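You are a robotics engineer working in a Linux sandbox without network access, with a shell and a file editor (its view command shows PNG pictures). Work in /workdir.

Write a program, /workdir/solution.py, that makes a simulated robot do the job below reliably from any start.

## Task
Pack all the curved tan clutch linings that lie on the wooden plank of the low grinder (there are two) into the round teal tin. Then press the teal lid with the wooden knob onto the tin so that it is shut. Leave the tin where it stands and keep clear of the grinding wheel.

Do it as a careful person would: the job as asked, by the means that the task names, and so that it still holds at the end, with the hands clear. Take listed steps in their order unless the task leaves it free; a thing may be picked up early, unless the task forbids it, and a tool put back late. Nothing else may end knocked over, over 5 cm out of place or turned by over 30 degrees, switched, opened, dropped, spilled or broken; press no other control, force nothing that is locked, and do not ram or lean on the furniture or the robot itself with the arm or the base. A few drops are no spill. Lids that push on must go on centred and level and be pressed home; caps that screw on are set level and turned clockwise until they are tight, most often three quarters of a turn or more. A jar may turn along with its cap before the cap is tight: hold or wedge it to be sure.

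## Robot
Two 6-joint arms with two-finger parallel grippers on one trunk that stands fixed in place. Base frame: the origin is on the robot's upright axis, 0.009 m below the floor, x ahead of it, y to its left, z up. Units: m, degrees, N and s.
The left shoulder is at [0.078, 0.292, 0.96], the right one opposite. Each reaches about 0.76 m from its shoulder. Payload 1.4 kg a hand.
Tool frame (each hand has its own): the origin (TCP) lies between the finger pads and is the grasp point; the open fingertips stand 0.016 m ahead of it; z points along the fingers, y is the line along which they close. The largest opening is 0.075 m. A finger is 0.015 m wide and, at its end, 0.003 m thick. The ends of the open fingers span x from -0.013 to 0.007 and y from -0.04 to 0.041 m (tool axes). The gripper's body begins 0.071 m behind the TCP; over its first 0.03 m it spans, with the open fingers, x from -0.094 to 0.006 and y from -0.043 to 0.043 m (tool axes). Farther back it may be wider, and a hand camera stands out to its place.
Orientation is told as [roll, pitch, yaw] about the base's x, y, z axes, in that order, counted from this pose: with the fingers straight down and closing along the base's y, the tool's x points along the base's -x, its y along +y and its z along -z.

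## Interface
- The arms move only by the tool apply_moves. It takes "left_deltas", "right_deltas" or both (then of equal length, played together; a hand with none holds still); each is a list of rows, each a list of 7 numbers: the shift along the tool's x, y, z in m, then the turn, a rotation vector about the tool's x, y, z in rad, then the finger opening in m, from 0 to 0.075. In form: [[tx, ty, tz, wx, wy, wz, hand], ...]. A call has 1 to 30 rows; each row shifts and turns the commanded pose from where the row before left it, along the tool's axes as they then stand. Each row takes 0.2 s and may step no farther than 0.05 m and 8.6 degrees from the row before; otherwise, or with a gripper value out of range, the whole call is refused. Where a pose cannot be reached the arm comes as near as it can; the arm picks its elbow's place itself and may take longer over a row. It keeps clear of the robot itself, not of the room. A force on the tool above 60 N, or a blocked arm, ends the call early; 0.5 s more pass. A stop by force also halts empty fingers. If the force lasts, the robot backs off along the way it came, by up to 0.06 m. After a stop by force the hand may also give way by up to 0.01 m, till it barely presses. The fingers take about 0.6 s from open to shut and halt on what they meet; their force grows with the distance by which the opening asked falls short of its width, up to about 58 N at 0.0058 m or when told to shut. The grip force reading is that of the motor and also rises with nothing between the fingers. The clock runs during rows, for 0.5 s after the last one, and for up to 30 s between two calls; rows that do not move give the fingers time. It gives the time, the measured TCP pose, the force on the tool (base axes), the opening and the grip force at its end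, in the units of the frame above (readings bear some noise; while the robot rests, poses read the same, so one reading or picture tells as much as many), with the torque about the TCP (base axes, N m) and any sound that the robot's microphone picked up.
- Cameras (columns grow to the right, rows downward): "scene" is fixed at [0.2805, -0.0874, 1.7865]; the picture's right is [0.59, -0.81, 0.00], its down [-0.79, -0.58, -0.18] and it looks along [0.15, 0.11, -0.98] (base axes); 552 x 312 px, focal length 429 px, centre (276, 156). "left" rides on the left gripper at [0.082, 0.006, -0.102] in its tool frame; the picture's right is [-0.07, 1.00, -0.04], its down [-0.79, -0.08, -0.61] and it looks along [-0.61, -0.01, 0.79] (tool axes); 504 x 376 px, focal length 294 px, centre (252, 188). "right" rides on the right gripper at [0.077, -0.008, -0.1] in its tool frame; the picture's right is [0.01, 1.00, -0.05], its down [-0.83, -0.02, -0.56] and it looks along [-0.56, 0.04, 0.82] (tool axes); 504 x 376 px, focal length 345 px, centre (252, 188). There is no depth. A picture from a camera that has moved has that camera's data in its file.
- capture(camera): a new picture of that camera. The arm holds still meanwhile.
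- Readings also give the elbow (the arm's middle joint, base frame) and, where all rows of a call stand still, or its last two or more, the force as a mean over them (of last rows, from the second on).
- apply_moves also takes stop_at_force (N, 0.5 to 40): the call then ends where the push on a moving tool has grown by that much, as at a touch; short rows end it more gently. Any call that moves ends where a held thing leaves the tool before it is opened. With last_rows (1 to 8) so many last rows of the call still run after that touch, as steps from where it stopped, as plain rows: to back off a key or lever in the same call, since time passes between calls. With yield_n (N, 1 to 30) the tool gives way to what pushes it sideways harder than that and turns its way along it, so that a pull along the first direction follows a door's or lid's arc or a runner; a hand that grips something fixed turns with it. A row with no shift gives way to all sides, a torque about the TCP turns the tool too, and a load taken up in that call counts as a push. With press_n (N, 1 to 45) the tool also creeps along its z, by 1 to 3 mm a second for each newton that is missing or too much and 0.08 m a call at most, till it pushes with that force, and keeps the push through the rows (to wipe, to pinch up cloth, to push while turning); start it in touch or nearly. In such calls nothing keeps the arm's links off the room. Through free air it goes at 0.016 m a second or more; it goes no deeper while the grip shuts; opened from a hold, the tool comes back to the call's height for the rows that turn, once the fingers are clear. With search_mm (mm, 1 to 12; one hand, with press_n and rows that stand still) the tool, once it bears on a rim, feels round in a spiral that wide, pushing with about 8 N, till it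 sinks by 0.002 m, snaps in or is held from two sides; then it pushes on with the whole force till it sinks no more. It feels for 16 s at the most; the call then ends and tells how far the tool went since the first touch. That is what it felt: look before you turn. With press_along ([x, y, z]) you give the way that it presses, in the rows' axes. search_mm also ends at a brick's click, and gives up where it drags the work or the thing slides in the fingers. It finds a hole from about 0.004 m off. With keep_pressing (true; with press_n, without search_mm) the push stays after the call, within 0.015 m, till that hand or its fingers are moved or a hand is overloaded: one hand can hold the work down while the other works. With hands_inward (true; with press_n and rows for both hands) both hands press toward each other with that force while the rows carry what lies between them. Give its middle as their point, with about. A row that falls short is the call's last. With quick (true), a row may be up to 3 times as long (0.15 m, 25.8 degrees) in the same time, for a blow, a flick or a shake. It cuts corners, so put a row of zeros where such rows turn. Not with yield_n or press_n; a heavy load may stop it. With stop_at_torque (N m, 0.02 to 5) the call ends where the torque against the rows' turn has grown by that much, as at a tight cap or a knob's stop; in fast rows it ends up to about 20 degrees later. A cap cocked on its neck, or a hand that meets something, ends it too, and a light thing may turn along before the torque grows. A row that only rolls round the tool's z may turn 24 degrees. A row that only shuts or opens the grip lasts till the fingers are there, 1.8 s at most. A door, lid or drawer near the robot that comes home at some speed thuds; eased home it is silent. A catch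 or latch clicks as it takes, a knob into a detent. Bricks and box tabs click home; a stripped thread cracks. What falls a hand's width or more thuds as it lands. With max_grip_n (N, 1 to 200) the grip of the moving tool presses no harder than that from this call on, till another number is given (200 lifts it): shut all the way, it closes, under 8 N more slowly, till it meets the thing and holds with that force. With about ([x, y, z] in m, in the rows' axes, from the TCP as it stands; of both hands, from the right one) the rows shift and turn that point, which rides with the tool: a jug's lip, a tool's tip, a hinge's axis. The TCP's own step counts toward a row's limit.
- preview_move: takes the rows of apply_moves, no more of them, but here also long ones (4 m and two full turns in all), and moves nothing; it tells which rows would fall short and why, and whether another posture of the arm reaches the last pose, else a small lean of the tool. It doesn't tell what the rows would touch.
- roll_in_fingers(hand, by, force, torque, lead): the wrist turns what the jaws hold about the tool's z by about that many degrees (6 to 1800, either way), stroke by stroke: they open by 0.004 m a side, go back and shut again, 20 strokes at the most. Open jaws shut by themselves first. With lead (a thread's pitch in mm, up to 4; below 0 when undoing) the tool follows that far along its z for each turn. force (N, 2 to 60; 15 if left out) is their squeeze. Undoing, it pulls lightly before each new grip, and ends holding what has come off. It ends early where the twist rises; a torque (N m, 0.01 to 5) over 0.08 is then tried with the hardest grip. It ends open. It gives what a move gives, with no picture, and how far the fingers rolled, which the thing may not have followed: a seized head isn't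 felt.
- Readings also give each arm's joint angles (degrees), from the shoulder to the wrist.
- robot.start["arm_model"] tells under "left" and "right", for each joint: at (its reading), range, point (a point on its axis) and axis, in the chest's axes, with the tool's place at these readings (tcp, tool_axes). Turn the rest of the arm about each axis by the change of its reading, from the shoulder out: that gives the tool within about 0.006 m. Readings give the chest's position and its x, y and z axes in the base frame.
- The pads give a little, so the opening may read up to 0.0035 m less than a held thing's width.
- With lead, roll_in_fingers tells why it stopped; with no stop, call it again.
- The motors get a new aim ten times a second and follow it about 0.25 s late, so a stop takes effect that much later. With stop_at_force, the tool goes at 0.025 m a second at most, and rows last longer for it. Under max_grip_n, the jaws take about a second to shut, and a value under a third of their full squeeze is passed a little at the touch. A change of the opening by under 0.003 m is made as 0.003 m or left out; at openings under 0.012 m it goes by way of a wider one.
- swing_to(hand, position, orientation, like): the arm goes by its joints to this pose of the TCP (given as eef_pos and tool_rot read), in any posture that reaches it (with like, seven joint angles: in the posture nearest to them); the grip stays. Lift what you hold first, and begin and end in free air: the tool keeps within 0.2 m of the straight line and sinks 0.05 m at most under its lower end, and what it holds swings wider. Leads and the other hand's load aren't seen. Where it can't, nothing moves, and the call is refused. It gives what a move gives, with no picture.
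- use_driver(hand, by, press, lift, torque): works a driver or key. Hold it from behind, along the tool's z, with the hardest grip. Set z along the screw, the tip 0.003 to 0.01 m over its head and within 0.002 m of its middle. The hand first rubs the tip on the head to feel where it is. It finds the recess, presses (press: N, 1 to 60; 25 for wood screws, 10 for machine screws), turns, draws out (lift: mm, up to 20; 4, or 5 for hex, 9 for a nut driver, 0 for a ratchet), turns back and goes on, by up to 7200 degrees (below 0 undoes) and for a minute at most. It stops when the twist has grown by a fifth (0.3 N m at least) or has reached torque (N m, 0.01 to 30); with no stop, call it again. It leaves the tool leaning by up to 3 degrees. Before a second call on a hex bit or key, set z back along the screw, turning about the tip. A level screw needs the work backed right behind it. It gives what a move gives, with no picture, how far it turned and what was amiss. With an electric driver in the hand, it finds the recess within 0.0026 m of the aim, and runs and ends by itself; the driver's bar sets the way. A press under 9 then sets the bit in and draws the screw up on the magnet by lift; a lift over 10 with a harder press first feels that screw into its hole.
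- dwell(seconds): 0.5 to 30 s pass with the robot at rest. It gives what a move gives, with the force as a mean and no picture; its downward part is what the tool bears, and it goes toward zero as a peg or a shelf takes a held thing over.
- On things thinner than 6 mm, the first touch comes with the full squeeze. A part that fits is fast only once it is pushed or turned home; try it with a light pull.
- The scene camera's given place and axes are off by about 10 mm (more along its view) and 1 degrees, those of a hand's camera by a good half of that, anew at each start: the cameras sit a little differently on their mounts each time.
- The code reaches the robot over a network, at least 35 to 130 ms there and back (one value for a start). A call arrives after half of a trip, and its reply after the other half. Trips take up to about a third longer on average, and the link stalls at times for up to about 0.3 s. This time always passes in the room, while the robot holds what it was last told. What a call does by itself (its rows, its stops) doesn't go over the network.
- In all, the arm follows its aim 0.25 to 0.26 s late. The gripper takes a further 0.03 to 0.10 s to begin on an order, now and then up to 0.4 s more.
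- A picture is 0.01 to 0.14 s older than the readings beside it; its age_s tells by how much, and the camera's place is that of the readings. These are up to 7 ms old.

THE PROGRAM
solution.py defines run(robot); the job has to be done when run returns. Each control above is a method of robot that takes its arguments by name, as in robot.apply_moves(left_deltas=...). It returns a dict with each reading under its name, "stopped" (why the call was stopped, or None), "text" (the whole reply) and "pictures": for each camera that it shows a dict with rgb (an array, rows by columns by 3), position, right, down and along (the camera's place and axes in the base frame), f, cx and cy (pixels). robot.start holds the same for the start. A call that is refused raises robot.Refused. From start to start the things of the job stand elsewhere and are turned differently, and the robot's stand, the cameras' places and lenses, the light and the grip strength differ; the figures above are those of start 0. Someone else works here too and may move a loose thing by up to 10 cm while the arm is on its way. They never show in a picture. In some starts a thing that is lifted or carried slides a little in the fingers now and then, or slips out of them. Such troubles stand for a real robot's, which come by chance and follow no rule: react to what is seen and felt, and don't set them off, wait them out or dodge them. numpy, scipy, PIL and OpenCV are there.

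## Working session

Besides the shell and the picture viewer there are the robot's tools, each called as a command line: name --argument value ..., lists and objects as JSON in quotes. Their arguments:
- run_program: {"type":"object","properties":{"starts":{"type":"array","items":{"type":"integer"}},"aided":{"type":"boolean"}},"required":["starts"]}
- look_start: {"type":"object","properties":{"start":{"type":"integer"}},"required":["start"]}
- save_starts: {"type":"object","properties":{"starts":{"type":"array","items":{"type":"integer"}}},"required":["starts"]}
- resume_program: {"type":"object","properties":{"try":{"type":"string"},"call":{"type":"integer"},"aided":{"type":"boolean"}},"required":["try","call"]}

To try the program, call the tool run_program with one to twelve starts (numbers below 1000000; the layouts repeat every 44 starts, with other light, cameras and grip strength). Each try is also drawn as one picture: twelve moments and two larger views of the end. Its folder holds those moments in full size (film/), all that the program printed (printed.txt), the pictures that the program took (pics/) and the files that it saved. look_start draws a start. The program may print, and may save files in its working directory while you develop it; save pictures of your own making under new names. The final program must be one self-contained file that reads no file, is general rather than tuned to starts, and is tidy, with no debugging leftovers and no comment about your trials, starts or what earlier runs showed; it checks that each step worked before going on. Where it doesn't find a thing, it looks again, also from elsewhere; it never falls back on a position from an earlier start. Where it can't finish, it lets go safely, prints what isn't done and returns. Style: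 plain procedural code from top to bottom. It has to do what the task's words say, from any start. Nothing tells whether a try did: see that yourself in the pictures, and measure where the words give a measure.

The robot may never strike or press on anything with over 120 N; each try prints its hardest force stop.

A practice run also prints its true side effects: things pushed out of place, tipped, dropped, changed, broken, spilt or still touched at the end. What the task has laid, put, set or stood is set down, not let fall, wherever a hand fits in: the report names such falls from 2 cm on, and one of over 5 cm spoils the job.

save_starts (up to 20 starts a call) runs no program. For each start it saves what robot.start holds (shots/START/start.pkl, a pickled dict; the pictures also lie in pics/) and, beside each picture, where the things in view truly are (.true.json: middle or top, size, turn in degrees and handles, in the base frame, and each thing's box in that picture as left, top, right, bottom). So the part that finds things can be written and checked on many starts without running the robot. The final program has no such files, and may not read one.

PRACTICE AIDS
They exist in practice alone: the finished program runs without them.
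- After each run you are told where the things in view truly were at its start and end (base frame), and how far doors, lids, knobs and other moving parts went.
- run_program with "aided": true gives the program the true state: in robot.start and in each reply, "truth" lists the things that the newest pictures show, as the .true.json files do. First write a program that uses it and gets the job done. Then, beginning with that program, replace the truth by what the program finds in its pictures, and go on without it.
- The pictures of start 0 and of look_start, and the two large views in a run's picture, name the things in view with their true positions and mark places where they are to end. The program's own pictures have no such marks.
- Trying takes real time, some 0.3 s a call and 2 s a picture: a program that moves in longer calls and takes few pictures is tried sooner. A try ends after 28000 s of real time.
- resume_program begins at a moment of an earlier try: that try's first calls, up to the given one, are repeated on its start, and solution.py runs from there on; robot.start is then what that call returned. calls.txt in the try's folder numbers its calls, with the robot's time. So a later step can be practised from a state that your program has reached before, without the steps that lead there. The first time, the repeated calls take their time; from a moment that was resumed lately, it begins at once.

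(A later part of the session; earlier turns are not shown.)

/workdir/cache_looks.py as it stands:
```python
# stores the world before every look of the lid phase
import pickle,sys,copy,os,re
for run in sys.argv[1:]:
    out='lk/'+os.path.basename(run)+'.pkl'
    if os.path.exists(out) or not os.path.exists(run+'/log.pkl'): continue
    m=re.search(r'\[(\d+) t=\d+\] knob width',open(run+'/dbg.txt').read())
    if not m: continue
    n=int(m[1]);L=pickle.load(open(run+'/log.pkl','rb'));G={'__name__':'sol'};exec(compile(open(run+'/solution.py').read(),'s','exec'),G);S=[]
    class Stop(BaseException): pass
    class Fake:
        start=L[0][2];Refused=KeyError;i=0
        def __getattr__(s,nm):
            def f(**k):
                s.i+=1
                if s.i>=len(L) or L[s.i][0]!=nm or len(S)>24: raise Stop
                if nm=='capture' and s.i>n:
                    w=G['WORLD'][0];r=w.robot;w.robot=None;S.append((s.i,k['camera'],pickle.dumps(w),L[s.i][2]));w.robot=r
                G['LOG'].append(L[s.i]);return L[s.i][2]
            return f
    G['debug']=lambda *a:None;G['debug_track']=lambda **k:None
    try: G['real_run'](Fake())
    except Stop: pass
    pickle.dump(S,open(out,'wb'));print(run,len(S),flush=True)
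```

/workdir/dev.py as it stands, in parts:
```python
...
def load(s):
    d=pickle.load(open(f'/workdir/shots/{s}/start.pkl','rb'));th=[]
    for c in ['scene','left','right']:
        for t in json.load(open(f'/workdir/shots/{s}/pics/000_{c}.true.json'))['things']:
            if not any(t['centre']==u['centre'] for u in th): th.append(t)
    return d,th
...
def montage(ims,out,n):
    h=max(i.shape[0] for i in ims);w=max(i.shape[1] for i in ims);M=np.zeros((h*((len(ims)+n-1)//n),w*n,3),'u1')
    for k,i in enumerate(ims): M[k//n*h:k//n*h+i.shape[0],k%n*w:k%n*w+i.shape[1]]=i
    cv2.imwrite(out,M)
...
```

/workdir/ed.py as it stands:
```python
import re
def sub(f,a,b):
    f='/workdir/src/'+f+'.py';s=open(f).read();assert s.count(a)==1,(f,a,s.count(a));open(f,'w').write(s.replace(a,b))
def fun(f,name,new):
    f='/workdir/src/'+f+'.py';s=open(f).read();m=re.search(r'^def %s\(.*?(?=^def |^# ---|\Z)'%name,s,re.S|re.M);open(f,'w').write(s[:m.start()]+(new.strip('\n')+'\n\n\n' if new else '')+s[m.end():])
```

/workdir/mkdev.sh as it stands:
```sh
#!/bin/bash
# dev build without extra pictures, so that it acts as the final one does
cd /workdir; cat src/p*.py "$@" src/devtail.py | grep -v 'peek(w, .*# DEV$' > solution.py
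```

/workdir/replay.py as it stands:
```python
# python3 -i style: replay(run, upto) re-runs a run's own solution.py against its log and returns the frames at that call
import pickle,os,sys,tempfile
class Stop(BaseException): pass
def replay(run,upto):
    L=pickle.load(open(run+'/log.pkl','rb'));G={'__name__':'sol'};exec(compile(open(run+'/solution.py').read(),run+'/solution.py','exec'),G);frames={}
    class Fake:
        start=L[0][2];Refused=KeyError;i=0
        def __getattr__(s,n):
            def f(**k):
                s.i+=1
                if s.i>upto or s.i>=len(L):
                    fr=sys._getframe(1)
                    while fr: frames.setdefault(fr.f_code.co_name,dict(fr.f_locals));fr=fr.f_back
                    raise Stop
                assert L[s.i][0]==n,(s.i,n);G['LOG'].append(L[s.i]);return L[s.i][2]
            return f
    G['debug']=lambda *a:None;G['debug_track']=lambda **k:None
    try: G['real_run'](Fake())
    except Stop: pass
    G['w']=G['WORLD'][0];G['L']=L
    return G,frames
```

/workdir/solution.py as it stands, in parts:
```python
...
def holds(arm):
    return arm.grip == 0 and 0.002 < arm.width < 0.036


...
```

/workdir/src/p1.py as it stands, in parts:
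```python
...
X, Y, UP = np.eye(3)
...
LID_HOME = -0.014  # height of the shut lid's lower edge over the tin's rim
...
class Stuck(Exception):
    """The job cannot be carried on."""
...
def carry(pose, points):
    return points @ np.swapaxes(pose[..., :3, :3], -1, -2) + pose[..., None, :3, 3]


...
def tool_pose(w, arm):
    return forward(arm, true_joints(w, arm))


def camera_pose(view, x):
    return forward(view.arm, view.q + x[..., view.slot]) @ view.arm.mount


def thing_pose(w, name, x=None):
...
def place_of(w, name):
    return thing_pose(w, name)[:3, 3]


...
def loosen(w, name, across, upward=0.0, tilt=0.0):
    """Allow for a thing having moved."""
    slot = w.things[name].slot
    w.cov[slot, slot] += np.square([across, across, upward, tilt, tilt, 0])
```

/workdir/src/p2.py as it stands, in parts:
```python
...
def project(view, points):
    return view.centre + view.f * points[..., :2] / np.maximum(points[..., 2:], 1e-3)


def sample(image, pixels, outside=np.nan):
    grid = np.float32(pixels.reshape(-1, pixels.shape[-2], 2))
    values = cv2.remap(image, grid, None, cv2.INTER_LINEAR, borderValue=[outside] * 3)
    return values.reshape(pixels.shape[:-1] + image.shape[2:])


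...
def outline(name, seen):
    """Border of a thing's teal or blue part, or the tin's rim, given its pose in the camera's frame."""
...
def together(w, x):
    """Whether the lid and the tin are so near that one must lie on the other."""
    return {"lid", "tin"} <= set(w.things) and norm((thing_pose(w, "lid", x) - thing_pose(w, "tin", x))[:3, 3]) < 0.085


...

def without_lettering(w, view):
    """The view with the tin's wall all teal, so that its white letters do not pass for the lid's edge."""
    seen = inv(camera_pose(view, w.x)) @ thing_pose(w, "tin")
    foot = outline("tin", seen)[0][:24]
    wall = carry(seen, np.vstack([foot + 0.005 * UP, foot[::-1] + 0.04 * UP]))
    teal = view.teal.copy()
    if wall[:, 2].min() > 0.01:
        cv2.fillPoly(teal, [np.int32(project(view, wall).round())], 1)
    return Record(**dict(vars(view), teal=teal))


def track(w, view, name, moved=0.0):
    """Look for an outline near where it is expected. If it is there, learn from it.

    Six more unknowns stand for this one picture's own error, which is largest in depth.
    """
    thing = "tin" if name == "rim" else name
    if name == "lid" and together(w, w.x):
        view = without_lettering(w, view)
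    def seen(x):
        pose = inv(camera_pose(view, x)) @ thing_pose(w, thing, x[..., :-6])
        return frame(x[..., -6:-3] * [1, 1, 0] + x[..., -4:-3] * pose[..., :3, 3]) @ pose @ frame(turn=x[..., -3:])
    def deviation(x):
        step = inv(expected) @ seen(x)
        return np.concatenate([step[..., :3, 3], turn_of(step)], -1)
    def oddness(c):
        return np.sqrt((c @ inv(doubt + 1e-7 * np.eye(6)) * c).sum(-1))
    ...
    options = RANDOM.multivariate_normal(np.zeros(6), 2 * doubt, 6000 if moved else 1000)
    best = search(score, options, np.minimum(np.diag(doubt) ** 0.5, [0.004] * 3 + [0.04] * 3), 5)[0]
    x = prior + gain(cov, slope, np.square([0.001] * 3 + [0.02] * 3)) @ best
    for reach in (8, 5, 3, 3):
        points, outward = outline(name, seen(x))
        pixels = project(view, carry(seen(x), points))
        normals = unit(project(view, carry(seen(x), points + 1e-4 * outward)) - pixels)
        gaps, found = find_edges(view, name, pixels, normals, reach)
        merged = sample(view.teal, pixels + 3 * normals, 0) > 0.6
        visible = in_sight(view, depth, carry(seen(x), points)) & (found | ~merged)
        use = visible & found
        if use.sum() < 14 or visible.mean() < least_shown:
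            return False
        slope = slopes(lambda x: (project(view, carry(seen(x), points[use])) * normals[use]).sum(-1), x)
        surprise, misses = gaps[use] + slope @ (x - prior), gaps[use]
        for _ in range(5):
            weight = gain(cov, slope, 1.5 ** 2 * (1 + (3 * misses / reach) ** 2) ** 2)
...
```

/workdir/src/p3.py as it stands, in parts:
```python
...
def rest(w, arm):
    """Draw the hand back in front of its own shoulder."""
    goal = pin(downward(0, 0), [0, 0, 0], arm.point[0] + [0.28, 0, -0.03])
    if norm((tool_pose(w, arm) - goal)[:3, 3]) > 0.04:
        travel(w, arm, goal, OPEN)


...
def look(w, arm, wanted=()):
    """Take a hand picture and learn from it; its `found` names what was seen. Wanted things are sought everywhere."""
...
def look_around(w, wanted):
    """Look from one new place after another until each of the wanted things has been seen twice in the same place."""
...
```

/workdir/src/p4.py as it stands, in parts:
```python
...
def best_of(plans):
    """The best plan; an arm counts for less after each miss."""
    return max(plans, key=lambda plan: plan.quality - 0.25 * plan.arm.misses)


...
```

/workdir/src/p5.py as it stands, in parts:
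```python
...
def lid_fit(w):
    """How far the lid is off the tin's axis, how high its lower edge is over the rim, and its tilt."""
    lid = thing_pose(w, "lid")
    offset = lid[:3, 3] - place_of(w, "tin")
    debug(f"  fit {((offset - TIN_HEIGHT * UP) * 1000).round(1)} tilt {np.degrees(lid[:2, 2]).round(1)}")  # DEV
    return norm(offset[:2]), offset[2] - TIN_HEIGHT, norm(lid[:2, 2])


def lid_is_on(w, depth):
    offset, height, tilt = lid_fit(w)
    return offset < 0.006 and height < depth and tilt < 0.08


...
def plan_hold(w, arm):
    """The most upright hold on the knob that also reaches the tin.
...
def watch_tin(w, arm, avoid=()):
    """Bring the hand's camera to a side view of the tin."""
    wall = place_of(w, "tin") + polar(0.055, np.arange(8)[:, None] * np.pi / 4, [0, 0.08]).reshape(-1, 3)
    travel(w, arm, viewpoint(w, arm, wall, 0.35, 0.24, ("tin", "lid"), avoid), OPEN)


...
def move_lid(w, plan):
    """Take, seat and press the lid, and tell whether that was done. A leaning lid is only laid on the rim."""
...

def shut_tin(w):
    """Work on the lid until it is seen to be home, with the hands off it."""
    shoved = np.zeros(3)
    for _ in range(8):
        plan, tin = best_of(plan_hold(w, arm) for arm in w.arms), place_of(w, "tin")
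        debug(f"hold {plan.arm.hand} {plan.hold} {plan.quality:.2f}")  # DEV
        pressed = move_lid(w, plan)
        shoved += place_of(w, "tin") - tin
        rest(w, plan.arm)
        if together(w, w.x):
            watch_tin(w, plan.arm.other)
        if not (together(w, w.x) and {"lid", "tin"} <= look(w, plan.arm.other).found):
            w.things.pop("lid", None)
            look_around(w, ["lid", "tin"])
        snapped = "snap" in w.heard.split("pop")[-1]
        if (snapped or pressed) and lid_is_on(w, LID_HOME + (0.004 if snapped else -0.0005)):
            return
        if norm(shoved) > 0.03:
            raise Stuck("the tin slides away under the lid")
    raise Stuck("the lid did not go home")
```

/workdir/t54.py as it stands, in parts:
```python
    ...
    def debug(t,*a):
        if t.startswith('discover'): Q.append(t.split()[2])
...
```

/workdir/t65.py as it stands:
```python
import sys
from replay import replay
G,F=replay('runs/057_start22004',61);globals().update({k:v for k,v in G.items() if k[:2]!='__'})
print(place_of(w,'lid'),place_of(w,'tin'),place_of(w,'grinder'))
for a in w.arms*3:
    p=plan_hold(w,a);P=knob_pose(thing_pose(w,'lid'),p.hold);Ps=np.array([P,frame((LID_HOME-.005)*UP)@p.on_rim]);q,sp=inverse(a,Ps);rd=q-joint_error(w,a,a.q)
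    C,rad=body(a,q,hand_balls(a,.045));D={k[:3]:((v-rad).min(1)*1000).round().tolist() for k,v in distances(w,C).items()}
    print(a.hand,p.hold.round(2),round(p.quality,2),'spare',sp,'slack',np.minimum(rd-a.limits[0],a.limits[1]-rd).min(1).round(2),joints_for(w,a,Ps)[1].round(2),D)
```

```bash
cd /workdir && export OMP_NUM_THREADS=1; ls -d runs/058_* | timeout 500 xargs -P2 -n1 python3 cache_looks.py | grep runs | tr '\n' ' '
cp -r src src_old9
cat > t61.py <<'E'
# the first check look after the release, with variants of the mask, several seeds
import sys,glob,pickle,numpy as np,cv2,dev
D=dev.look.__globals__;T=[];D['debug_track']=lambda **k:T.append(k)
def blank(low,high,val):
    def f(w,view):
        seen=dev.inv(dev.camera_pose(view,w.x))@dev.thing_pose(w,"tin");foot=dev.outline("tin",seen)[0][:24]
        wall=dev.carry(seen,np.vstack([foot+low*dev.UP,foot[::-1]+high*dev.UP]));teal=view.teal.copy()
        if wall[:,2].min()>0.01: cv2.fillPoly(teal,[np.int32(dev.project(view,wall).round())],val)
        return dev.Record(**dict(vars(view),teal=teal))
    return f
V={'none':lambda w,v:v,'paint':blank(.005,.04,1),'nan':blank(-.005,.04,np.nan),'nan34':blank(-.005,.034,np.nan)}
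name=[n for n in D if n.startswith('without_')][0]
for f in sorted(glob.glob('lk/*.pkl'))[int(sys.argv[1])::2]:
    S=pickle.load(open(f,'rb'))
    c=[s for s in S if 'lid' in (w:=pickle.loads(s[2])).things and not w.things['lid'].holder and 'snap' in w.heard]
    if not c: continue
    i,cam,wb,o=c[0];line=f[-9:-4]+f' {i}'
    for vn,fn in V.items():
        D[name]=fn;res=[]
        for seed in range(3):
            w=pickle.loads(wb);w.robot=dev.Record(capture=lambda camera:o);T.clear();v=dev.look(w,w.arms[cam=='right'])
            off,h,t=dev.lid_fit(w);sh=[x['share'] for x in T if x['name']=='lid']
            res.append([off*1000,h*1000,np.degrees(t),sh[-1] if 'lid' in v.found else -1])
        res=np.array(res);b=res[np.argmax(abs(res[:,1]+14))]
        line+=f' | {vn} {b[0]:.1f} {b[1]:.1f} {b[2]:.1f} {res[:,3].min():.2f}'
    print(line,flush=True)
E
python3 - <<'E'
from ed import *
sub('p2','merged = sample(view.teal, pixels + 3 * normals, 0) > 0.6','merged = ~(sample(view.teal, pixels + 3 * normals, 0) < 0.6)')
E
(python3 t61.py 0 > a0.txt & python3 t61.py 1 > a1.txt; wait); sort a0.txt a1.txt
```

```text
runs/058_start22007 7 runs/058_start22009 15 runs/058_start22011 7 runs/058_start22013 25 runs/058_start22017 13 runs/058_start22018 9 runs/058_start22019 25 17617 90 | none 0.4 -13.0 0.8 0.94 | paint 0.5 -12.8 0.6 0.97 | nan 1.2 -12.7 0.6 0.85 | nan34 0.4 -12.6 0.5 1.00
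17624 120 | none 13.2 -31.6 8.5 0.50 | paint 12.4 -32.5 7.6 0.41 | nan 1.0 -12.5 0.5 0.45 | nan34 1.3 -12.8 0.6 0.67
17626 91 | none 0.4 -13.6 0.5 0.54 | paint 11.1 -33.0 8.6 0.39 | nan 1.1 -13.4 1.2 0.36 | nan34 0.6 -13.5 0.2 0.52
17627 86 | none 0.4 -13.1 0.9 0.68 | paint 13.5 -32.3 7.8 0.40 | nan 2.6 -12.5 0.7 0.56 | nan34 0.4 -12.7 0.5 0.71
17628 93 | none 1.5 -13.8 0.3 0.73 | paint 1.1 -13.9 0.6 0.81 | nan 1.2 -13.9 1.1 0.62 | nan34 1.7 -13.5 1.2 0.69
17629 92 | none 0.7 -13.4 1.0 0.76 | paint 0.7 -13.4 0.9 0.82 | nan 1.7 -13.6 1.8 0.72 | nan34 0.6 -13.3 0.9 0.81
17630 90 | none 1.4 -13.8 1.0 0.81 | paint 11.5 -34.5 7.0 0.43 | nan 0.4 -13.1 0.5 0.70 | nan34 1.6 -13.4 0.4 0.83
17631 92 | none 1.2 -13.8 0.9 0.90 | paint 1.0 -13.9 0.9 0.89 | nan 0.6 -14.1 1.4 0.79 | nan34 1.4 -13.8 0.6 0.90
17632 91 | none 1.7 -12.5 0.5 0.85 | paint 1.7 -12.5 0.5 0.83 | nan 2.3 -12.3 0.5 0.74 | nan34 0.8 -12.3 0.6 0.84
17633 106 | none 1.6 -13.4 0.3 0.76 | paint 1.3 -13.4 0.8 0.73 | nan 0.8 -13.4 1.3 0.65 | nan34 1.6 -13.3 0.7 0.72
17634 96 | none 1.7 -13.2 0.4 0.64 | paint 13.0 -32.2 7.9 0.49 | nan 1.2 -13.0 1.1 0.58 | nan34 3.3 -12.7 1.3 0.55
17635 118 | none 1.7 -12.3 0.8 0.72 | paint 2.3 -11.8 0.3 0.71 | nan 3.2 -11.5 0.3 0.61 | nan34 1.9 -11.5 0.7 0.73
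17636 93 | none 0.5 -13.0 1.3 0.81 | paint 0.4 -12.7 0.8 0.84 | nan 0.7 -12.6 0.8 0.74 | nan34 0.6 -12.6 0.5 0.80
17637 95 | none 0.6 -13.0 1.0 0.63 | paint 0.7 -13.0 1.1 0.49 | nan 1.4 -12.8 0.9 0.52 | nan34 0.6 -12.5 1.0 0.65
17639 110 | none 1.3 -13.3 0.5 0.66 | paint 12.4 -33.2 7.3 0.46 | nan 1.5 -12.9 0.5 0.59 | nan34 1.4 -12.9 1.1 0.60
17640 89 | none 1.2 -13.9 0.7 0.71 | paint 12.2 -33.5 7.5 0.56 | nan 0.5 -13.9 1.1 0.46 | nan34 1.3 -13.5 0.2 0.72
17641 88 | none 1.5 -13.1 0.1 0.66 | paint 9.7 -33.2 8.6 0.47 | nan 1.2 -13.2 0.9 0.57 | nan34 3.3 -12.9 0.8 0.62
17642 94 | none 1.6 -13.3 0.5 0.59 | paint 1.7 -13.3 1.3 0.56 | nan 1.5 -12.9 1.4 0.44 | nan34 2.6 -12.2 1.5 0.46
17643 100 | none 0.6 -13.3 0.7 0.81 | paint 0.7 -13.2 0.6 0.85 | nan 1.7 -13.5 1.5 0.77 | nan34 0.5 -13.1 0.3 0.76
22000 107 | none 0.8 -13.6 1.1 0.82 | paint 0.6 -13.5 0.8 0.76 | nan 1.3 -13.1 1.0 0.69 | nan34 0.8 -13.2 0.6 0.81
22001 88 | none 0.3 -13.1 0.8 0.80 | paint 0.2 -13.0 0.4 0.81 | nan 0.6 -12.8 0.2 0.74 | nan34 0.3 -12.8 0.2 0.80
22002 88 | none 1.2 -13.5 0.7 0.66 | paint 12.5 -33.5 7.0 0.41 | nan 0.6 -13.2 0.9 0.61 | nan34 1.9 -13.2 0.5 0.72
22003 89 | none 0.8 -13.7 0.7 0.85 | paint 0.9 -13.7 0.7 0.85 | nan 0.4 -13.5 1.0 0.72 | nan34 1.0 -13.4 0.2 0.88
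22004 92 | none 1.3 -14.3 0.6 0.82 | paint 1.0 -14.2 0.4 0.88 | nan 0.7 -14.1 0.3 0.71 | nan34 1.9 -14.0 0.4 0.85
22005 95 | none 0.4 -13.2 0.7 0.88 | paint 0.6 -13.1 0.6 0.86 | nan 1.2 -13.1 1.0 0.80 | nan34 0.6 -13.0 0.5 0.86
22006 94 | none 2.4 -13.8 0.3 0.80 | paint 2.2 -13.7 0.4 0.75 | nan 1.8 -13.8 0.3 0.62 | nan34 2.6 -13.6 0.8 0.78
22007 95 | none 1.1 -12.9 1.1 0.87 | paint 1.3 -12.9 1.3 0.95 | nan 2.0 -13.0 1.8 0.85 | nan34 0.2 -12.8 0.5 0.95
22009 145 | none 0.4 -13.9 0.5 0.81 | paint 0.4 -13.8 0.4 0.89 | nan 0.4 -14.1 1.1 0.82 | nan34 0.7 -13.6 0.2 0.89
22010 123 | none 0.2 -13.2 0.8 0.75 | paint 11.5 -33.2 8.8 0.42 | nan 1.4 -13.0 1.0 0.68 | nan34 0.4 -13.1 0.4 0.79
22011 121 | none 0.8 -12.9 0.6 0.87 | paint 1.1 -13.0 0.7 0.86 | nan 1.6 -13.1 1.2 0.79 | nan34 1.0 -12.9 0.6 0.80
22013 87 | none 1.4 -13.7 0.6 0.56 | paint 1.0 -13.6 0.7 0.57 | nan 0.6 -13.5 0.5 0.44 | nan34 1.9 -13.6 0.3 0.54
22017 122 | none 0.5 -13.2 0.6 0.92 | paint 0.6 -12.9 0.2 0.91 | nan 0.8 -12.7 0.3 0.78 | nan34 0.6 -12.8 0.2 0.94
22018 116 | none 2.4 -11.6 1.2 0.68 | paint 14.9 -31.9 7.2 0.49 | nan 3.4 -11.1 0.6 0.59 | nan34 2.4 -11.1 0.9 0.65
22019 107 | none 0.5 -13.2 1.2 0.56 | paint 13.1 -33.2 7.4 0.43 | nan 0.8 -12.7 0.6 0.36 | nan34 0.6 -12.6 0.8 0.50
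```

```bash
cd /workdir && export OMP_NUM_THREADS=1; python3 - <<'E'
from ed import *
fun('p2','without_lettering','''
def without_tin(w, view):
    """The view with the tin's lower wall blanked out, so that neither its letters nor its foot pass for the lid."""
    seen = inv(camera_pose(view, w.x)) @ thing_pose(w, "tin")
    foot = outline("tin", seen)[0][:24]
    wall = carry(seen, np.vstack([foot - 0.005 * UP, foot[::-1] + 0.034 * UP]))
    teal = view.teal.copy()
    if wall[:, 2].min() > 0.01:
        cv2.fillPoly(teal, [np.int32(project(view, wall).round())], np.nan)
    return Record(**dict(vars(view), teal=teal))
''')
sub('p2','view = without_lettering(w, view)','view = without_tin(w, view)')
fun('p5','shut_tin','''
def check_lid(w, arm, pressed):
    """Find the lid after letting it go, and tell whether it is home. After a snap, look from more sides if need be."""
    snapped, eyes = "snap" in w.heard.split("pop")[-1], []
    for _ in range(3 if snapped else 1):
        if together(w, w.x):
            watch_tin(w, arm, eyes)
            eyes.append((tool_pose(w, arm) @ arm.mount)[:3, 3])
        if not (together(w, w.x) and {"lid", "tin"} <= look(w, arm).found):
            w.things.pop("lid", None)
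            look_around(w, ["lid", "tin"])
        if (snapped or pressed) and lid_is_on(w, LID_HOME + (0.004 if snapped else -0.0005)):
            return True
        loosen(w, "lid", 0.003, 0.003, 0.05)
    return False


def shut_tin(w):
    """Work on the lid until it is seen to be home, with the hands off it."""
    shoved = np.zeros(3)
    for _ in range(8):
        plan, tin = best_of(plan_hold(w, arm) for arm in w.arms), place_of(w, "tin")
        debug(f"hold {plan.arm.hand} {plan.hold} {plan.quality:.2f}")  # DEV
        pressed = move_lid(w, plan)
        shoved += place_of(w, "tin") - tin
        rest(w, plan.arm)
        if check_lid(w, plan.arm.other, pressed):
            return
        if norm(shoved) > 0.03:
            raise Stuck("the tin slides away under the lid")
    raise Stuck("the lid did not go home")
''')
E
sed -n '/^def loosen/,/^def /p' src/p1.py
cat > t62.py <<'E'
# every cached look with lid and tin together: with and without the mask, 3 seeds; prints the ones that scatter
import sys,glob,pickle,numpy as np,cv2,dev
D=dev.look.__globals__;T=[];D['debug_track']=lambda **k:T.append(k)
V={'none':lambda w,v:v,'cur':dev.without_tin};n=0
for f in sorted(glob.glob('lk/*.pkl'))[int(sys.argv[1])::2]:
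    for i,cam,wb,o in pickle.load(open(f,'rb')):
        w=pickle.loads(wb)
        if not dev.together(w,w.x) or 'snap' in w.heard: continue
        line=f[-9:-4]+f' {i}{cam[0]}';A=[];n+=1
        for vn,fn in V.items():
            D['without_tin']=fn;res=[]
            for seed in range(3):
                w=pickle.loads(wb);w.robot=dev.Record(capture=lambda camera:o);T.clear();v=dev.look(w,w.arms[cam=='right'])
                P=dev.thing_pose(w,'lid');sh=[x['share'] for x in T if x['name']=='lid']
                res.append([*((P[:3,3]-dev.place_of(w,'tin'))*1000-[0,0,50]),*np.degrees(P[:2,2]),sh[-1] if 'lid' in v.found else -9])
            res=np.array(res);A.append(res);line+=f' | {vn} {np.median(res,0).round(1)} ptp {np.ptp(res,axis=0).max():.1f}'
        A=np.vstack(A)
        if np.ptp(A,axis=0).max()>3 or A[:,5].min()<0: print(' '.join(line.split()),flush=True)
print('looks',n)
E
(python3 t62.py 0 > a0.txt & python3 t62.py 1 > a1.txt; wait); sort a0.txt a1.txt
```

```text
def loosen(w, name, across, upward=0.0, tilt=0.0):
    """Allow for a thing having moved."""
    slot = w.things[name].slot
    w.cov[slot, slot] += np.square([across, across, upward, tilt, tilt, 0])


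17626 78l | none [ 2.4 -0.7 -9.7 -1.7 1.4 0.8] ptp 0.7 | cur [ 1.5 -0.1 -10.9 5. -3.9 0.2] ptp 0.7
17626 79r | none [ 0.7 0.2 -9.8 -1.6 1.3 -9. ] ptp 0.0 | cur [ 0.6 0.9 -9.9 -1.3 1.3 0.2] ptp 0.3
17639 98l | none [ 0.3 -1.1 -8.6 -1.5 3.3 0.3] ptp 2.5 | cur [ 1.4 -1.2 -6. 1.1 -1.2 0.8] ptp 0.1
17641 78l | none [ 0.2 -0.1 -11.3 -2.9 1.9 0.9] ptp 0.1 | cur [ -0.8 0.4 -11.7 2.7 -2. 0.4] ptp 6.5
22004 82l | none [ 2.5 -2.4 -13.4 0.9 -3.3 0.5] ptp 2.8 | cur [ 2.2 -2.4 -11.9 1.6 -0.6 0.7] ptp 0.2
22005 81l | none [ 3.5 -2. -10. -5.4 3.8 0.6] ptp 0.5 | cur [ 2.5 -1.3 -12.9 2.4 -1.6 0.7] ptp 0.1
22005 84l | none [ 1.6 -1.8 -7.4 -2.3 1.9 0.7] ptp 3.1 | cur [ 1.7 -1.8 -7.4 -2.2 1.8 0.7] ptp 0.2
22009 95l | none [ 6.3 -2. -5.9 -1.3 0.8 0.9] ptp 5.4 | cur [ 6.3 -2. -5.9 -1.3 0.8 0.9] ptp 0.0
22010 108l | none [ 3. -2.4 -9.5 -4.9 3.7 0.6] ptp 0.2 | cur [ 2.1 -1.4 -12. 2. -1.5 0.6] ptp 0.1
22010 95l | none [ 4. -4.8 -8.4 -5.6 4.4 0.6] ptp 2.3 | cur [ 4.1 -5. -8.3 -5.3 4.1 0.6] ptp 6.8
22010 96r | none [ 1.7 -2.6 -8.4 -5.6 4.4 -9. ] ptp 0.1 | cur [ 1.8 -2.6 -8.4 -5.6 4.4 -9. ] ptp 0.1
22011 111l | none [ 7. -3.7 -6.6 -1.1 0.8 0.8] ptp 4.6 | cur [ 7.1 -3.7 -6.6 -1.2 0.9 0.8] ptp 0.1
22017 112l | none [ 2.6 -1.5 -10.8 -3.3 1.4 0.5] ptp 3.8 | cur [ 3.1 -0.8 -12.2 2.7 -1.4 0.7] ptp 0.1
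22018 102l | none [ 4.4 -2.1 -9.3 -4.7 3.5 0.7] ptp 2.2 | cur [ 3. -0.9 -12. 2.2 -2. 0.7] ptp 7.0
22018 103r | none [ 0.4 -3. -10.6 -4.3 3.9 0.2] ptp 0.6 | cur [ 3.7 -2.2 -9.5 -4.8 3.8 -9. ] ptp 0.2
22018 106r | none [-1.1 -3.3 -7.9 -0.8 0.9 0.2] ptp 9.2 | cur [-1. -3. -7.7 -0.7 0.9 0.2] ptp 0.3
looks 112
looks 113
```

```bash
cd /workdir && export OMP_NUM_THREADS=1; cat > t63.py <<'E'
import sys,glob,pickle,numpy as np,cv2,dev
D=dev.look.__globals__;T=[];D['debug_track']=lambda **k:T.append(k);ims=[]
for a in sys.argv[1:]:
    r,c=a.split(':');f=glob.glob(f'lk/*{r}.pkl')[-1];i,cam,wb,o=[s for s in pickle.load(open(f,'rb')) if s[0]==int(c)][0]
    w=pickle.loads(wb);w.robot=dev.Record(capture=lambda camera:o);T.clear();v=dev.look(w,w.arms[cam=='right']);P=dev.thing_pose(w,'lid')
    im=np.ascontiguousarray(o['pictures'][cam]['rgb'][...,::-1]);im=np.uint8(255*(im/255)**.6)
    for x in T:
        if x['name']=='lid':
            im[np.isnan(x['view'].teal)]//=np.uint8([1,2,1])
            for q,vis,u in zip(x['pixels'],x['visible'],x['use']): cv2.circle(im,tuple((q.clip(-999,999)*4).round().astype(int).tolist()),4,(0,255,255) if u else (0,0,255) if vis else (255,0,0),-1,8,2)
    im=im[::-1,::-1].copy();cv2.putText(im,f"{a} {((P[:3,3]-dev.place_of(w,'tin'))*1000-[0,0,50]).round(1)} {np.degrees(P[:2,2]).round(1)}",(3,14),0,.45,(0,255,0));ims.append(im)
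dev.montage(ims,'g.png',3)
E
python3 t63.py 17626:78 17641:78 22018:102 22010:95 22010:96 22018:103 17626:79 22018:106 17639:98
```

```text
(no output)
```

View /workdir/g.png

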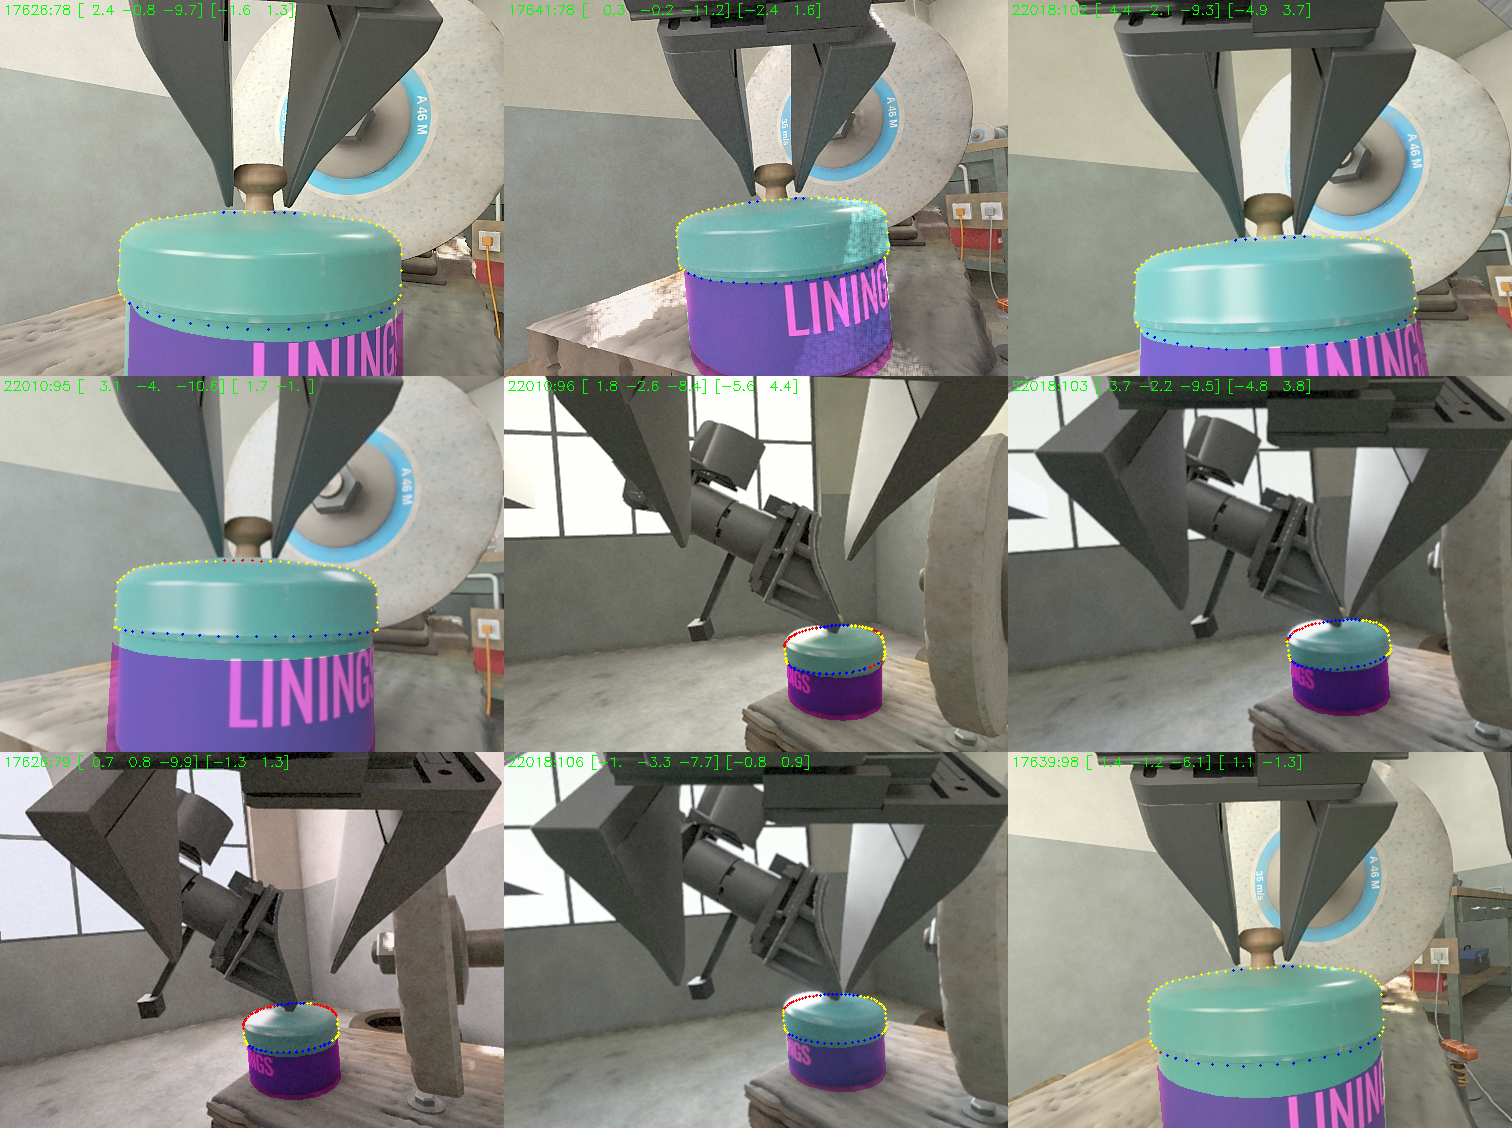

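```bash
cd /workdir && export OMP_NUM_THREADS=1; cat > t64.py <<'E'
# after-stroke pairs of looks in different orders
import sys,glob,pickle,numpy as np,cv2,dev
D=dev.look.__globals__;T=[];D['debug_track']=lambda **k:T.append(k)
for f in sorted(glob.glob('lk/*.pkl'))[int(sys.argv[1])::2]:
    S=pickle.load(open(f,'rb'))
    for (i,cam,wb,o),(j,cam2,_,o2) in zip(S,S[1:]):
        w=pickle.loads(wb)
        if j!=i+1 or not dev.together(w,w.x) or 'snap' in w.heard or not w.things['lid'].holder or dev.lid_fit(w)[1]>0: continue
        line=f[-9:-4]+f' {i}'
        for order in ('ab','ba','b'):
            res=[]
            for seed in range(3):
                w=pickle.loads(wb);w.robot=dev.Record(capture=lambda camera:o if camera==cam else o2)
                for c in order:
                    T.clear();v=dev.look(w,w.arms[(cam if c=='a' else cam2)=='right'])
                    if c=='b': sh=[x['share'] for x in T if x['name']=='lid'][-1] if 'lid' in v.found else -1
                off,h,t=dev.lid_fit(w);res.append([off*1000,h*1000,np.degrees(t),sh])
            res=np.array(res);b=res[res[:,2].argmax()]
            line+=f' | {order} {b[0]:.1f} {b[1]:.1f} {b[2]:.1f} {res[:,3].min():.1f}'
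        print(line,flush=True)
E
(python3 t64.py 0 > a0.txt & python3 t64.py 1 > a1.txt; wait); sort a0.txt a1.txt
```

```text
17617 80 | ab 0.3 -12.2 1.0 0.9 | ba 0.3 -11.9 0.9 0.9 | b 0.6 -11.7 0.1 0.9
17624 109 | ab 0.2 -11.1 0.5 0.5 | ba 0.2 -11.1 0.3 0.6 | b 1.1 -11.8 0.6 0.6
17626 78 | ab 1.0 -9.9 1.9 0.2 | ba 1.6 -9.9 1.8 0.2 | b 3.7 -9.9 1.5 -1.0
17626 81 | ab 0.3 -8.5 3.5 0.3 | ba 0.9 -9.9 1.4 0.5 | b 1.5 -10.9 1.1 0.5
17627 77 | ab 0.8 -11.3 0.7 0.7 | ba 0.8 -11.3 0.6 0.7 | b 0.6 -11.3 0.4 0.7
17628 82 | ab 0.4 -11.0 0.5 0.6 | ba 0.4 -11.0 0.5 0.6 | b 1.4 -11.3 0.9 0.6
17629 81 | ab 0.8 -10.9 0.8 0.7 | ba 0.3 -11.0 0.6 0.7 | b 0.1 -10.9 1.0 0.7
17630 80 | ab 0.8 -11.5 0.4 0.8 | ba 1.0 -11.5 0.4 0.8 | b 1.3 -11.8 0.3 0.8
17631 81 | ab 0.8 -8.2 0.7 0.9 | ba 0.8 -8.3 0.6 0.9 | b 0.6 -8.3 0.7 0.9
17632 81 | ab 1.6 -8.7 1.4 0.7 | ba 1.5 -8.7 1.3 0.6 | b 1.3 -8.7 0.4 0.7
17633 96 | ab 0.1 -8.6 0.3 0.7 | ba 0.1 -8.6 0.3 0.7 | b 1.3 -8.9 0.5 0.7
17634 86 | ab 0.2 -8.8 0.3 0.6 | ba 0.1 -8.8 0.4 0.6 | b 0.8 -9.1 0.5 0.6
17635 103 | ab 3.0 -10.5 3.7 0.4 | ba 1.8 -10.0 0.6 0.6 | b 0.6 -10.3 0.8 0.6
17635 106 | ab 2.4 -7.1 0.4 0.5 | ba 1.8 -6.9 1.5 0.5 | b 0.8 -6.7 3.6 0.6
17636 83 | ab 0.6 -9.2 0.5 0.5 | ba 0.5 -9.2 0.5 0.5 | b 1.5 -9.8 1.0 0.6
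17637 84 | ab 0.8 -9.8 0.3 0.6 | ba 0.9 -9.7 0.3 0.6 | b 0.1 -10.0 0.8 0.6
17639 95 | ab 0.6 -9.2 2.2 0.6 | ba 0.5 -9.2 1.9 0.6 | b 1.4 -9.5 0.9 0.6
17639 98 | ab 0.2 -5.9 2.1 0.6 | ba 0.4 -6.0 1.9 0.5 | b 1.6 -6.6 1.6 0.5
17640 79 | ab 0.8 -9.6 0.5 0.6 | ba 0.8 -9.7 0.4 0.6 | b 1.0 -9.6 0.4 0.6
17641 78 | ab 1.2 -11.4 3.6 0.3 | ba 0.9 -11.2 1.5 0.5 | b 2.4 -11.5 0.5 0.5
17642 83 | ab 0.7 -8.6 1.5 0.5 | ba 0.6 -8.5 1.3 0.5 | b 2.0 -9.2 0.7 0.5
17643 90 | ab 0.8 -11.4 0.1 0.8 | ba 0.5 -11.4 0.1 0.8 | b 0.1 -11.7 0.6 0.8
22000 98 | ab 1.1 -9.7 3.5 0.2 | ba 0.5 -11.0 1.7 0.8 | b 0.9 -11.4 1.1 0.8
22001 78 | ab 0.9 -9.0 0.6 0.8 | ba 1.1 -9.0 0.6 0.8 | b 1.4 -8.8 0.9 0.7
22002 78 | ab 0.7 -11.0 0.8 0.6 | ba 0.8 -11.0 0.8 0.6 | b 1.0 -10.9 0.3 0.6
22003 79 | ab 0.8 -12.0 0.3 0.9 | ba 0.9 -12.0 0.3 0.9 | b 1.0 -11.9 0.2 0.9
22004 82 | ab 2.3 -12.8 1.5 0.7 | ba 2.0 -12.9 1.2 0.7 | b 0.8 -12.5 0.6 0.7
22005 81 | ab 1.2 -12.4 1.3 0.9 | ba 0.8 -12.2 0.3 0.8 | b 0.4 -12.1 0.7 0.8
22005 84 | ab 0.5 -7.3 2.7 0.3 | ba 1.1 -9.0 4.3 0.8 | b 1.2 -9.3 3.6 0.8
22006 83 | ab 0.3 -6.5 0.7 0.8 | ba 0.3 -6.5 0.6 0.8 | b 1.4 -7.0 0.7 0.8
22007 84 | ab 0.3 -11.3 0.2 0.9 | ba 0.1 -11.3 0.5 0.9 | b 0.2 -11.5 0.7 0.9
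22009 95 | ab 0.8 -6.1 1.1 0.7 | ba 1.0 -6.1 1.0 0.7 | b 1.2 -6.3 0.4 0.7
22010 108 | ab 0.8 -11.8 1.7 0.7 | ba 0.7 -11.6 1.1 0.7 | b 0.5 -11.6 0.4 0.7
22010 111 | ab 0.6 -5.8 1.5 0.3 | ba 0.9 -7.3 5.5 0.6 | b 1.2 -7.4 4.3 0.6
22010 95 | ab 0.5 -10.3 2.0 0.6 | ba 0.4 -10.2 1.0 0.6 | b 0.5 -10.7 0.5 0.6
22010 98 | ab 1.6 -8.2 7.6 0.4 | ba 1.3 -8.4 6.4 0.4 | b 1.1 -9.7 4.3 0.4
22011 111 | ab 1.0 -6.7 1.1 0.8 | ba 1.0 -6.6 1.1 0.8 | b 1.0 -6.6 0.5 0.8
22013 77 | ab 1.0 -11.5 0.8 0.7 | ba 0.9 -11.5 0.6 0.7 | b 1.2 -11.6 0.6 0.7
22017 112 | ab 1.0 -11.4 2.1 1.0 | ba 1.1 -11.4 1.5 1.0 | b 0.5 -11.0 0.9 1.0
22018 102 | ab 4.6 -9.3 6.0 -1.0 | ba 0.5 -11.2 1.2 0.6 | b 0.5 -11.5 0.5 0.6
22018 105 | ab 3.0 -7.6 1.3 0.2 | ba 3.8 -8.5 0.9 0.5 | b 2.4 -9.8 1.1 0.5
22019 97 | ab 0.5 -11.2 0.4 0.6 | ba 0.4 -11.2 0.2 0.6 | b 0.8 -11.0 1.2 0.6
```

```bash
cd /workdir && export OMP_NUM_THREADS=1; sed -e 's/dev.lid_fit(w)\[1\]>0/dev.lid_fit(w)[1]<=0/; s/or not dev.together(w,w.x) /or "lid" not in w.things /' -e "s/('ab','ba','b')/('ab','ba')/" t64.py > t65.py; (python3 t65.py 0 > a0.txt & python3 t65.py 1 > a1.txt; wait); sort a0.txt a1.txt | awk '{d=($5-$11)^2+($6-$12)^2+($7-$13)^2; n++; if (d>1||$8<0.4||$14<0.4) print} END{print n}'
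```

```text
17624 101 | ab 6.8 32.2 5.8 0.5 | ba 5.9 26.7 7.1 0.2
17626 72 | ab 5.2 30.3 5.9 0.5 | ba 4.6 25.2 8.0 0.3
17628 76 | ab 7.4 32.6 7.0 0.8 | ba 6.4 33.3 7.0 0.8
17629 73 | ab 8.0 33.2 6.3 0.7 | ba 6.2 30.9 8.0 0.2
17636 76 | ab 10.9 36.6 6.1 0.6 | ba 9.5 32.8 7.9 0.2
17639 89 | ab 8.0 31.7 6.0 0.7 | ba 15.4 25.6 7.3 0.4
17643 81 | ab 9.5 34.2 5.9 0.8 | ba 8.4 33.2 6.7 0.3
22002 71 | ab 8.0 32.1 5.6 0.6 | ba 6.6 30.4 6.9 0.4
22010 89 | ab 8.9 31.8 5.3 0.6 | ba 8.2 30.8 5.7 0.3
22013 70 | ab 8.1 30.0 5.3 0.7 | ba 6.8 27.3 7.6 0.2
22018 96 | ab 9.0 27.3 6.8 0.5 | ba 10.8 24.3 7.4 0.3
22019 91 | ab 7.8 33.1 5.3 0.6 | ba 6.8 31.2 7.5 0.2
73
```

```bash
cd /workdir && python3 - <<'E'
from ed import *
fun('p5','see_lid_and_tin','''
def see_lid_and_tin(w, arm):
    """Look until the free hand has seen the tin and the held lid. The lid's own hand helps while the lid is up."""
    eyes = []
    for _ in range(4):
        if not holds(arm):
            break
        loosen(w, "lid", 0.003, 0.003, 0.05)
        loosen(w, "tin", 0.003)
        if eyes or lid_fit(w)[1] > 0:
            look(w, arm)
        view = look(w, arm.other)
        if {"lid", "tin"} <= view.found:
            return True
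        eyes.append(camera_pose(view, w.x)[:3, 3])
        watch_tin(w, arm.other, eyes)
    return False
''')
E
./mkdev.sh; python3 -c "import ast;ast.parse(open('solution.py').read())"; cat sm.py
```

```text
import sys,re,glob
for d in sorted(x for a in sys.argv[1:] for x in glob.glob(f'runs/{a}*')):
    t=open(d+'/dbg.txt').read(); o=[d[-5:]]
    for l in t.splitlines():
        for pat,f in [(r'pinch \[.*?\] (\w).* (\S+)$','{0}{1}'),(r'PUSH (\w).* (\S+)$','PUSH{0}{1}'),(r'FILL (\S+)','F{0}'),(r'CLING (0\.[4-9]\d)','CLING{0}'),(r'\] hold (\w)\w+ \[ *\S+ +(\S{1,4}).* (\S+)$','H{0}{1}/{2}'),('STROKE','S'),(r'HEARD (.*)','{0}'),('BLOCKED','BLK'),(r'STOPPED','STOP'),(r'WHEEL (-?[0-7]) ','W{0}')]:
            m=re.search(pat,l)
            if m: o.append(f.format(*m.groups()))
    if 'knob width' in t: o+=['|',min(re.findall(r'lid:([\d.-]+)',t[t.index('knob width'):]) or ['']),re.sub(' +',' ',re.findall(r' fit (.*)',t)[-2])]
    print(' '.join(o))
```

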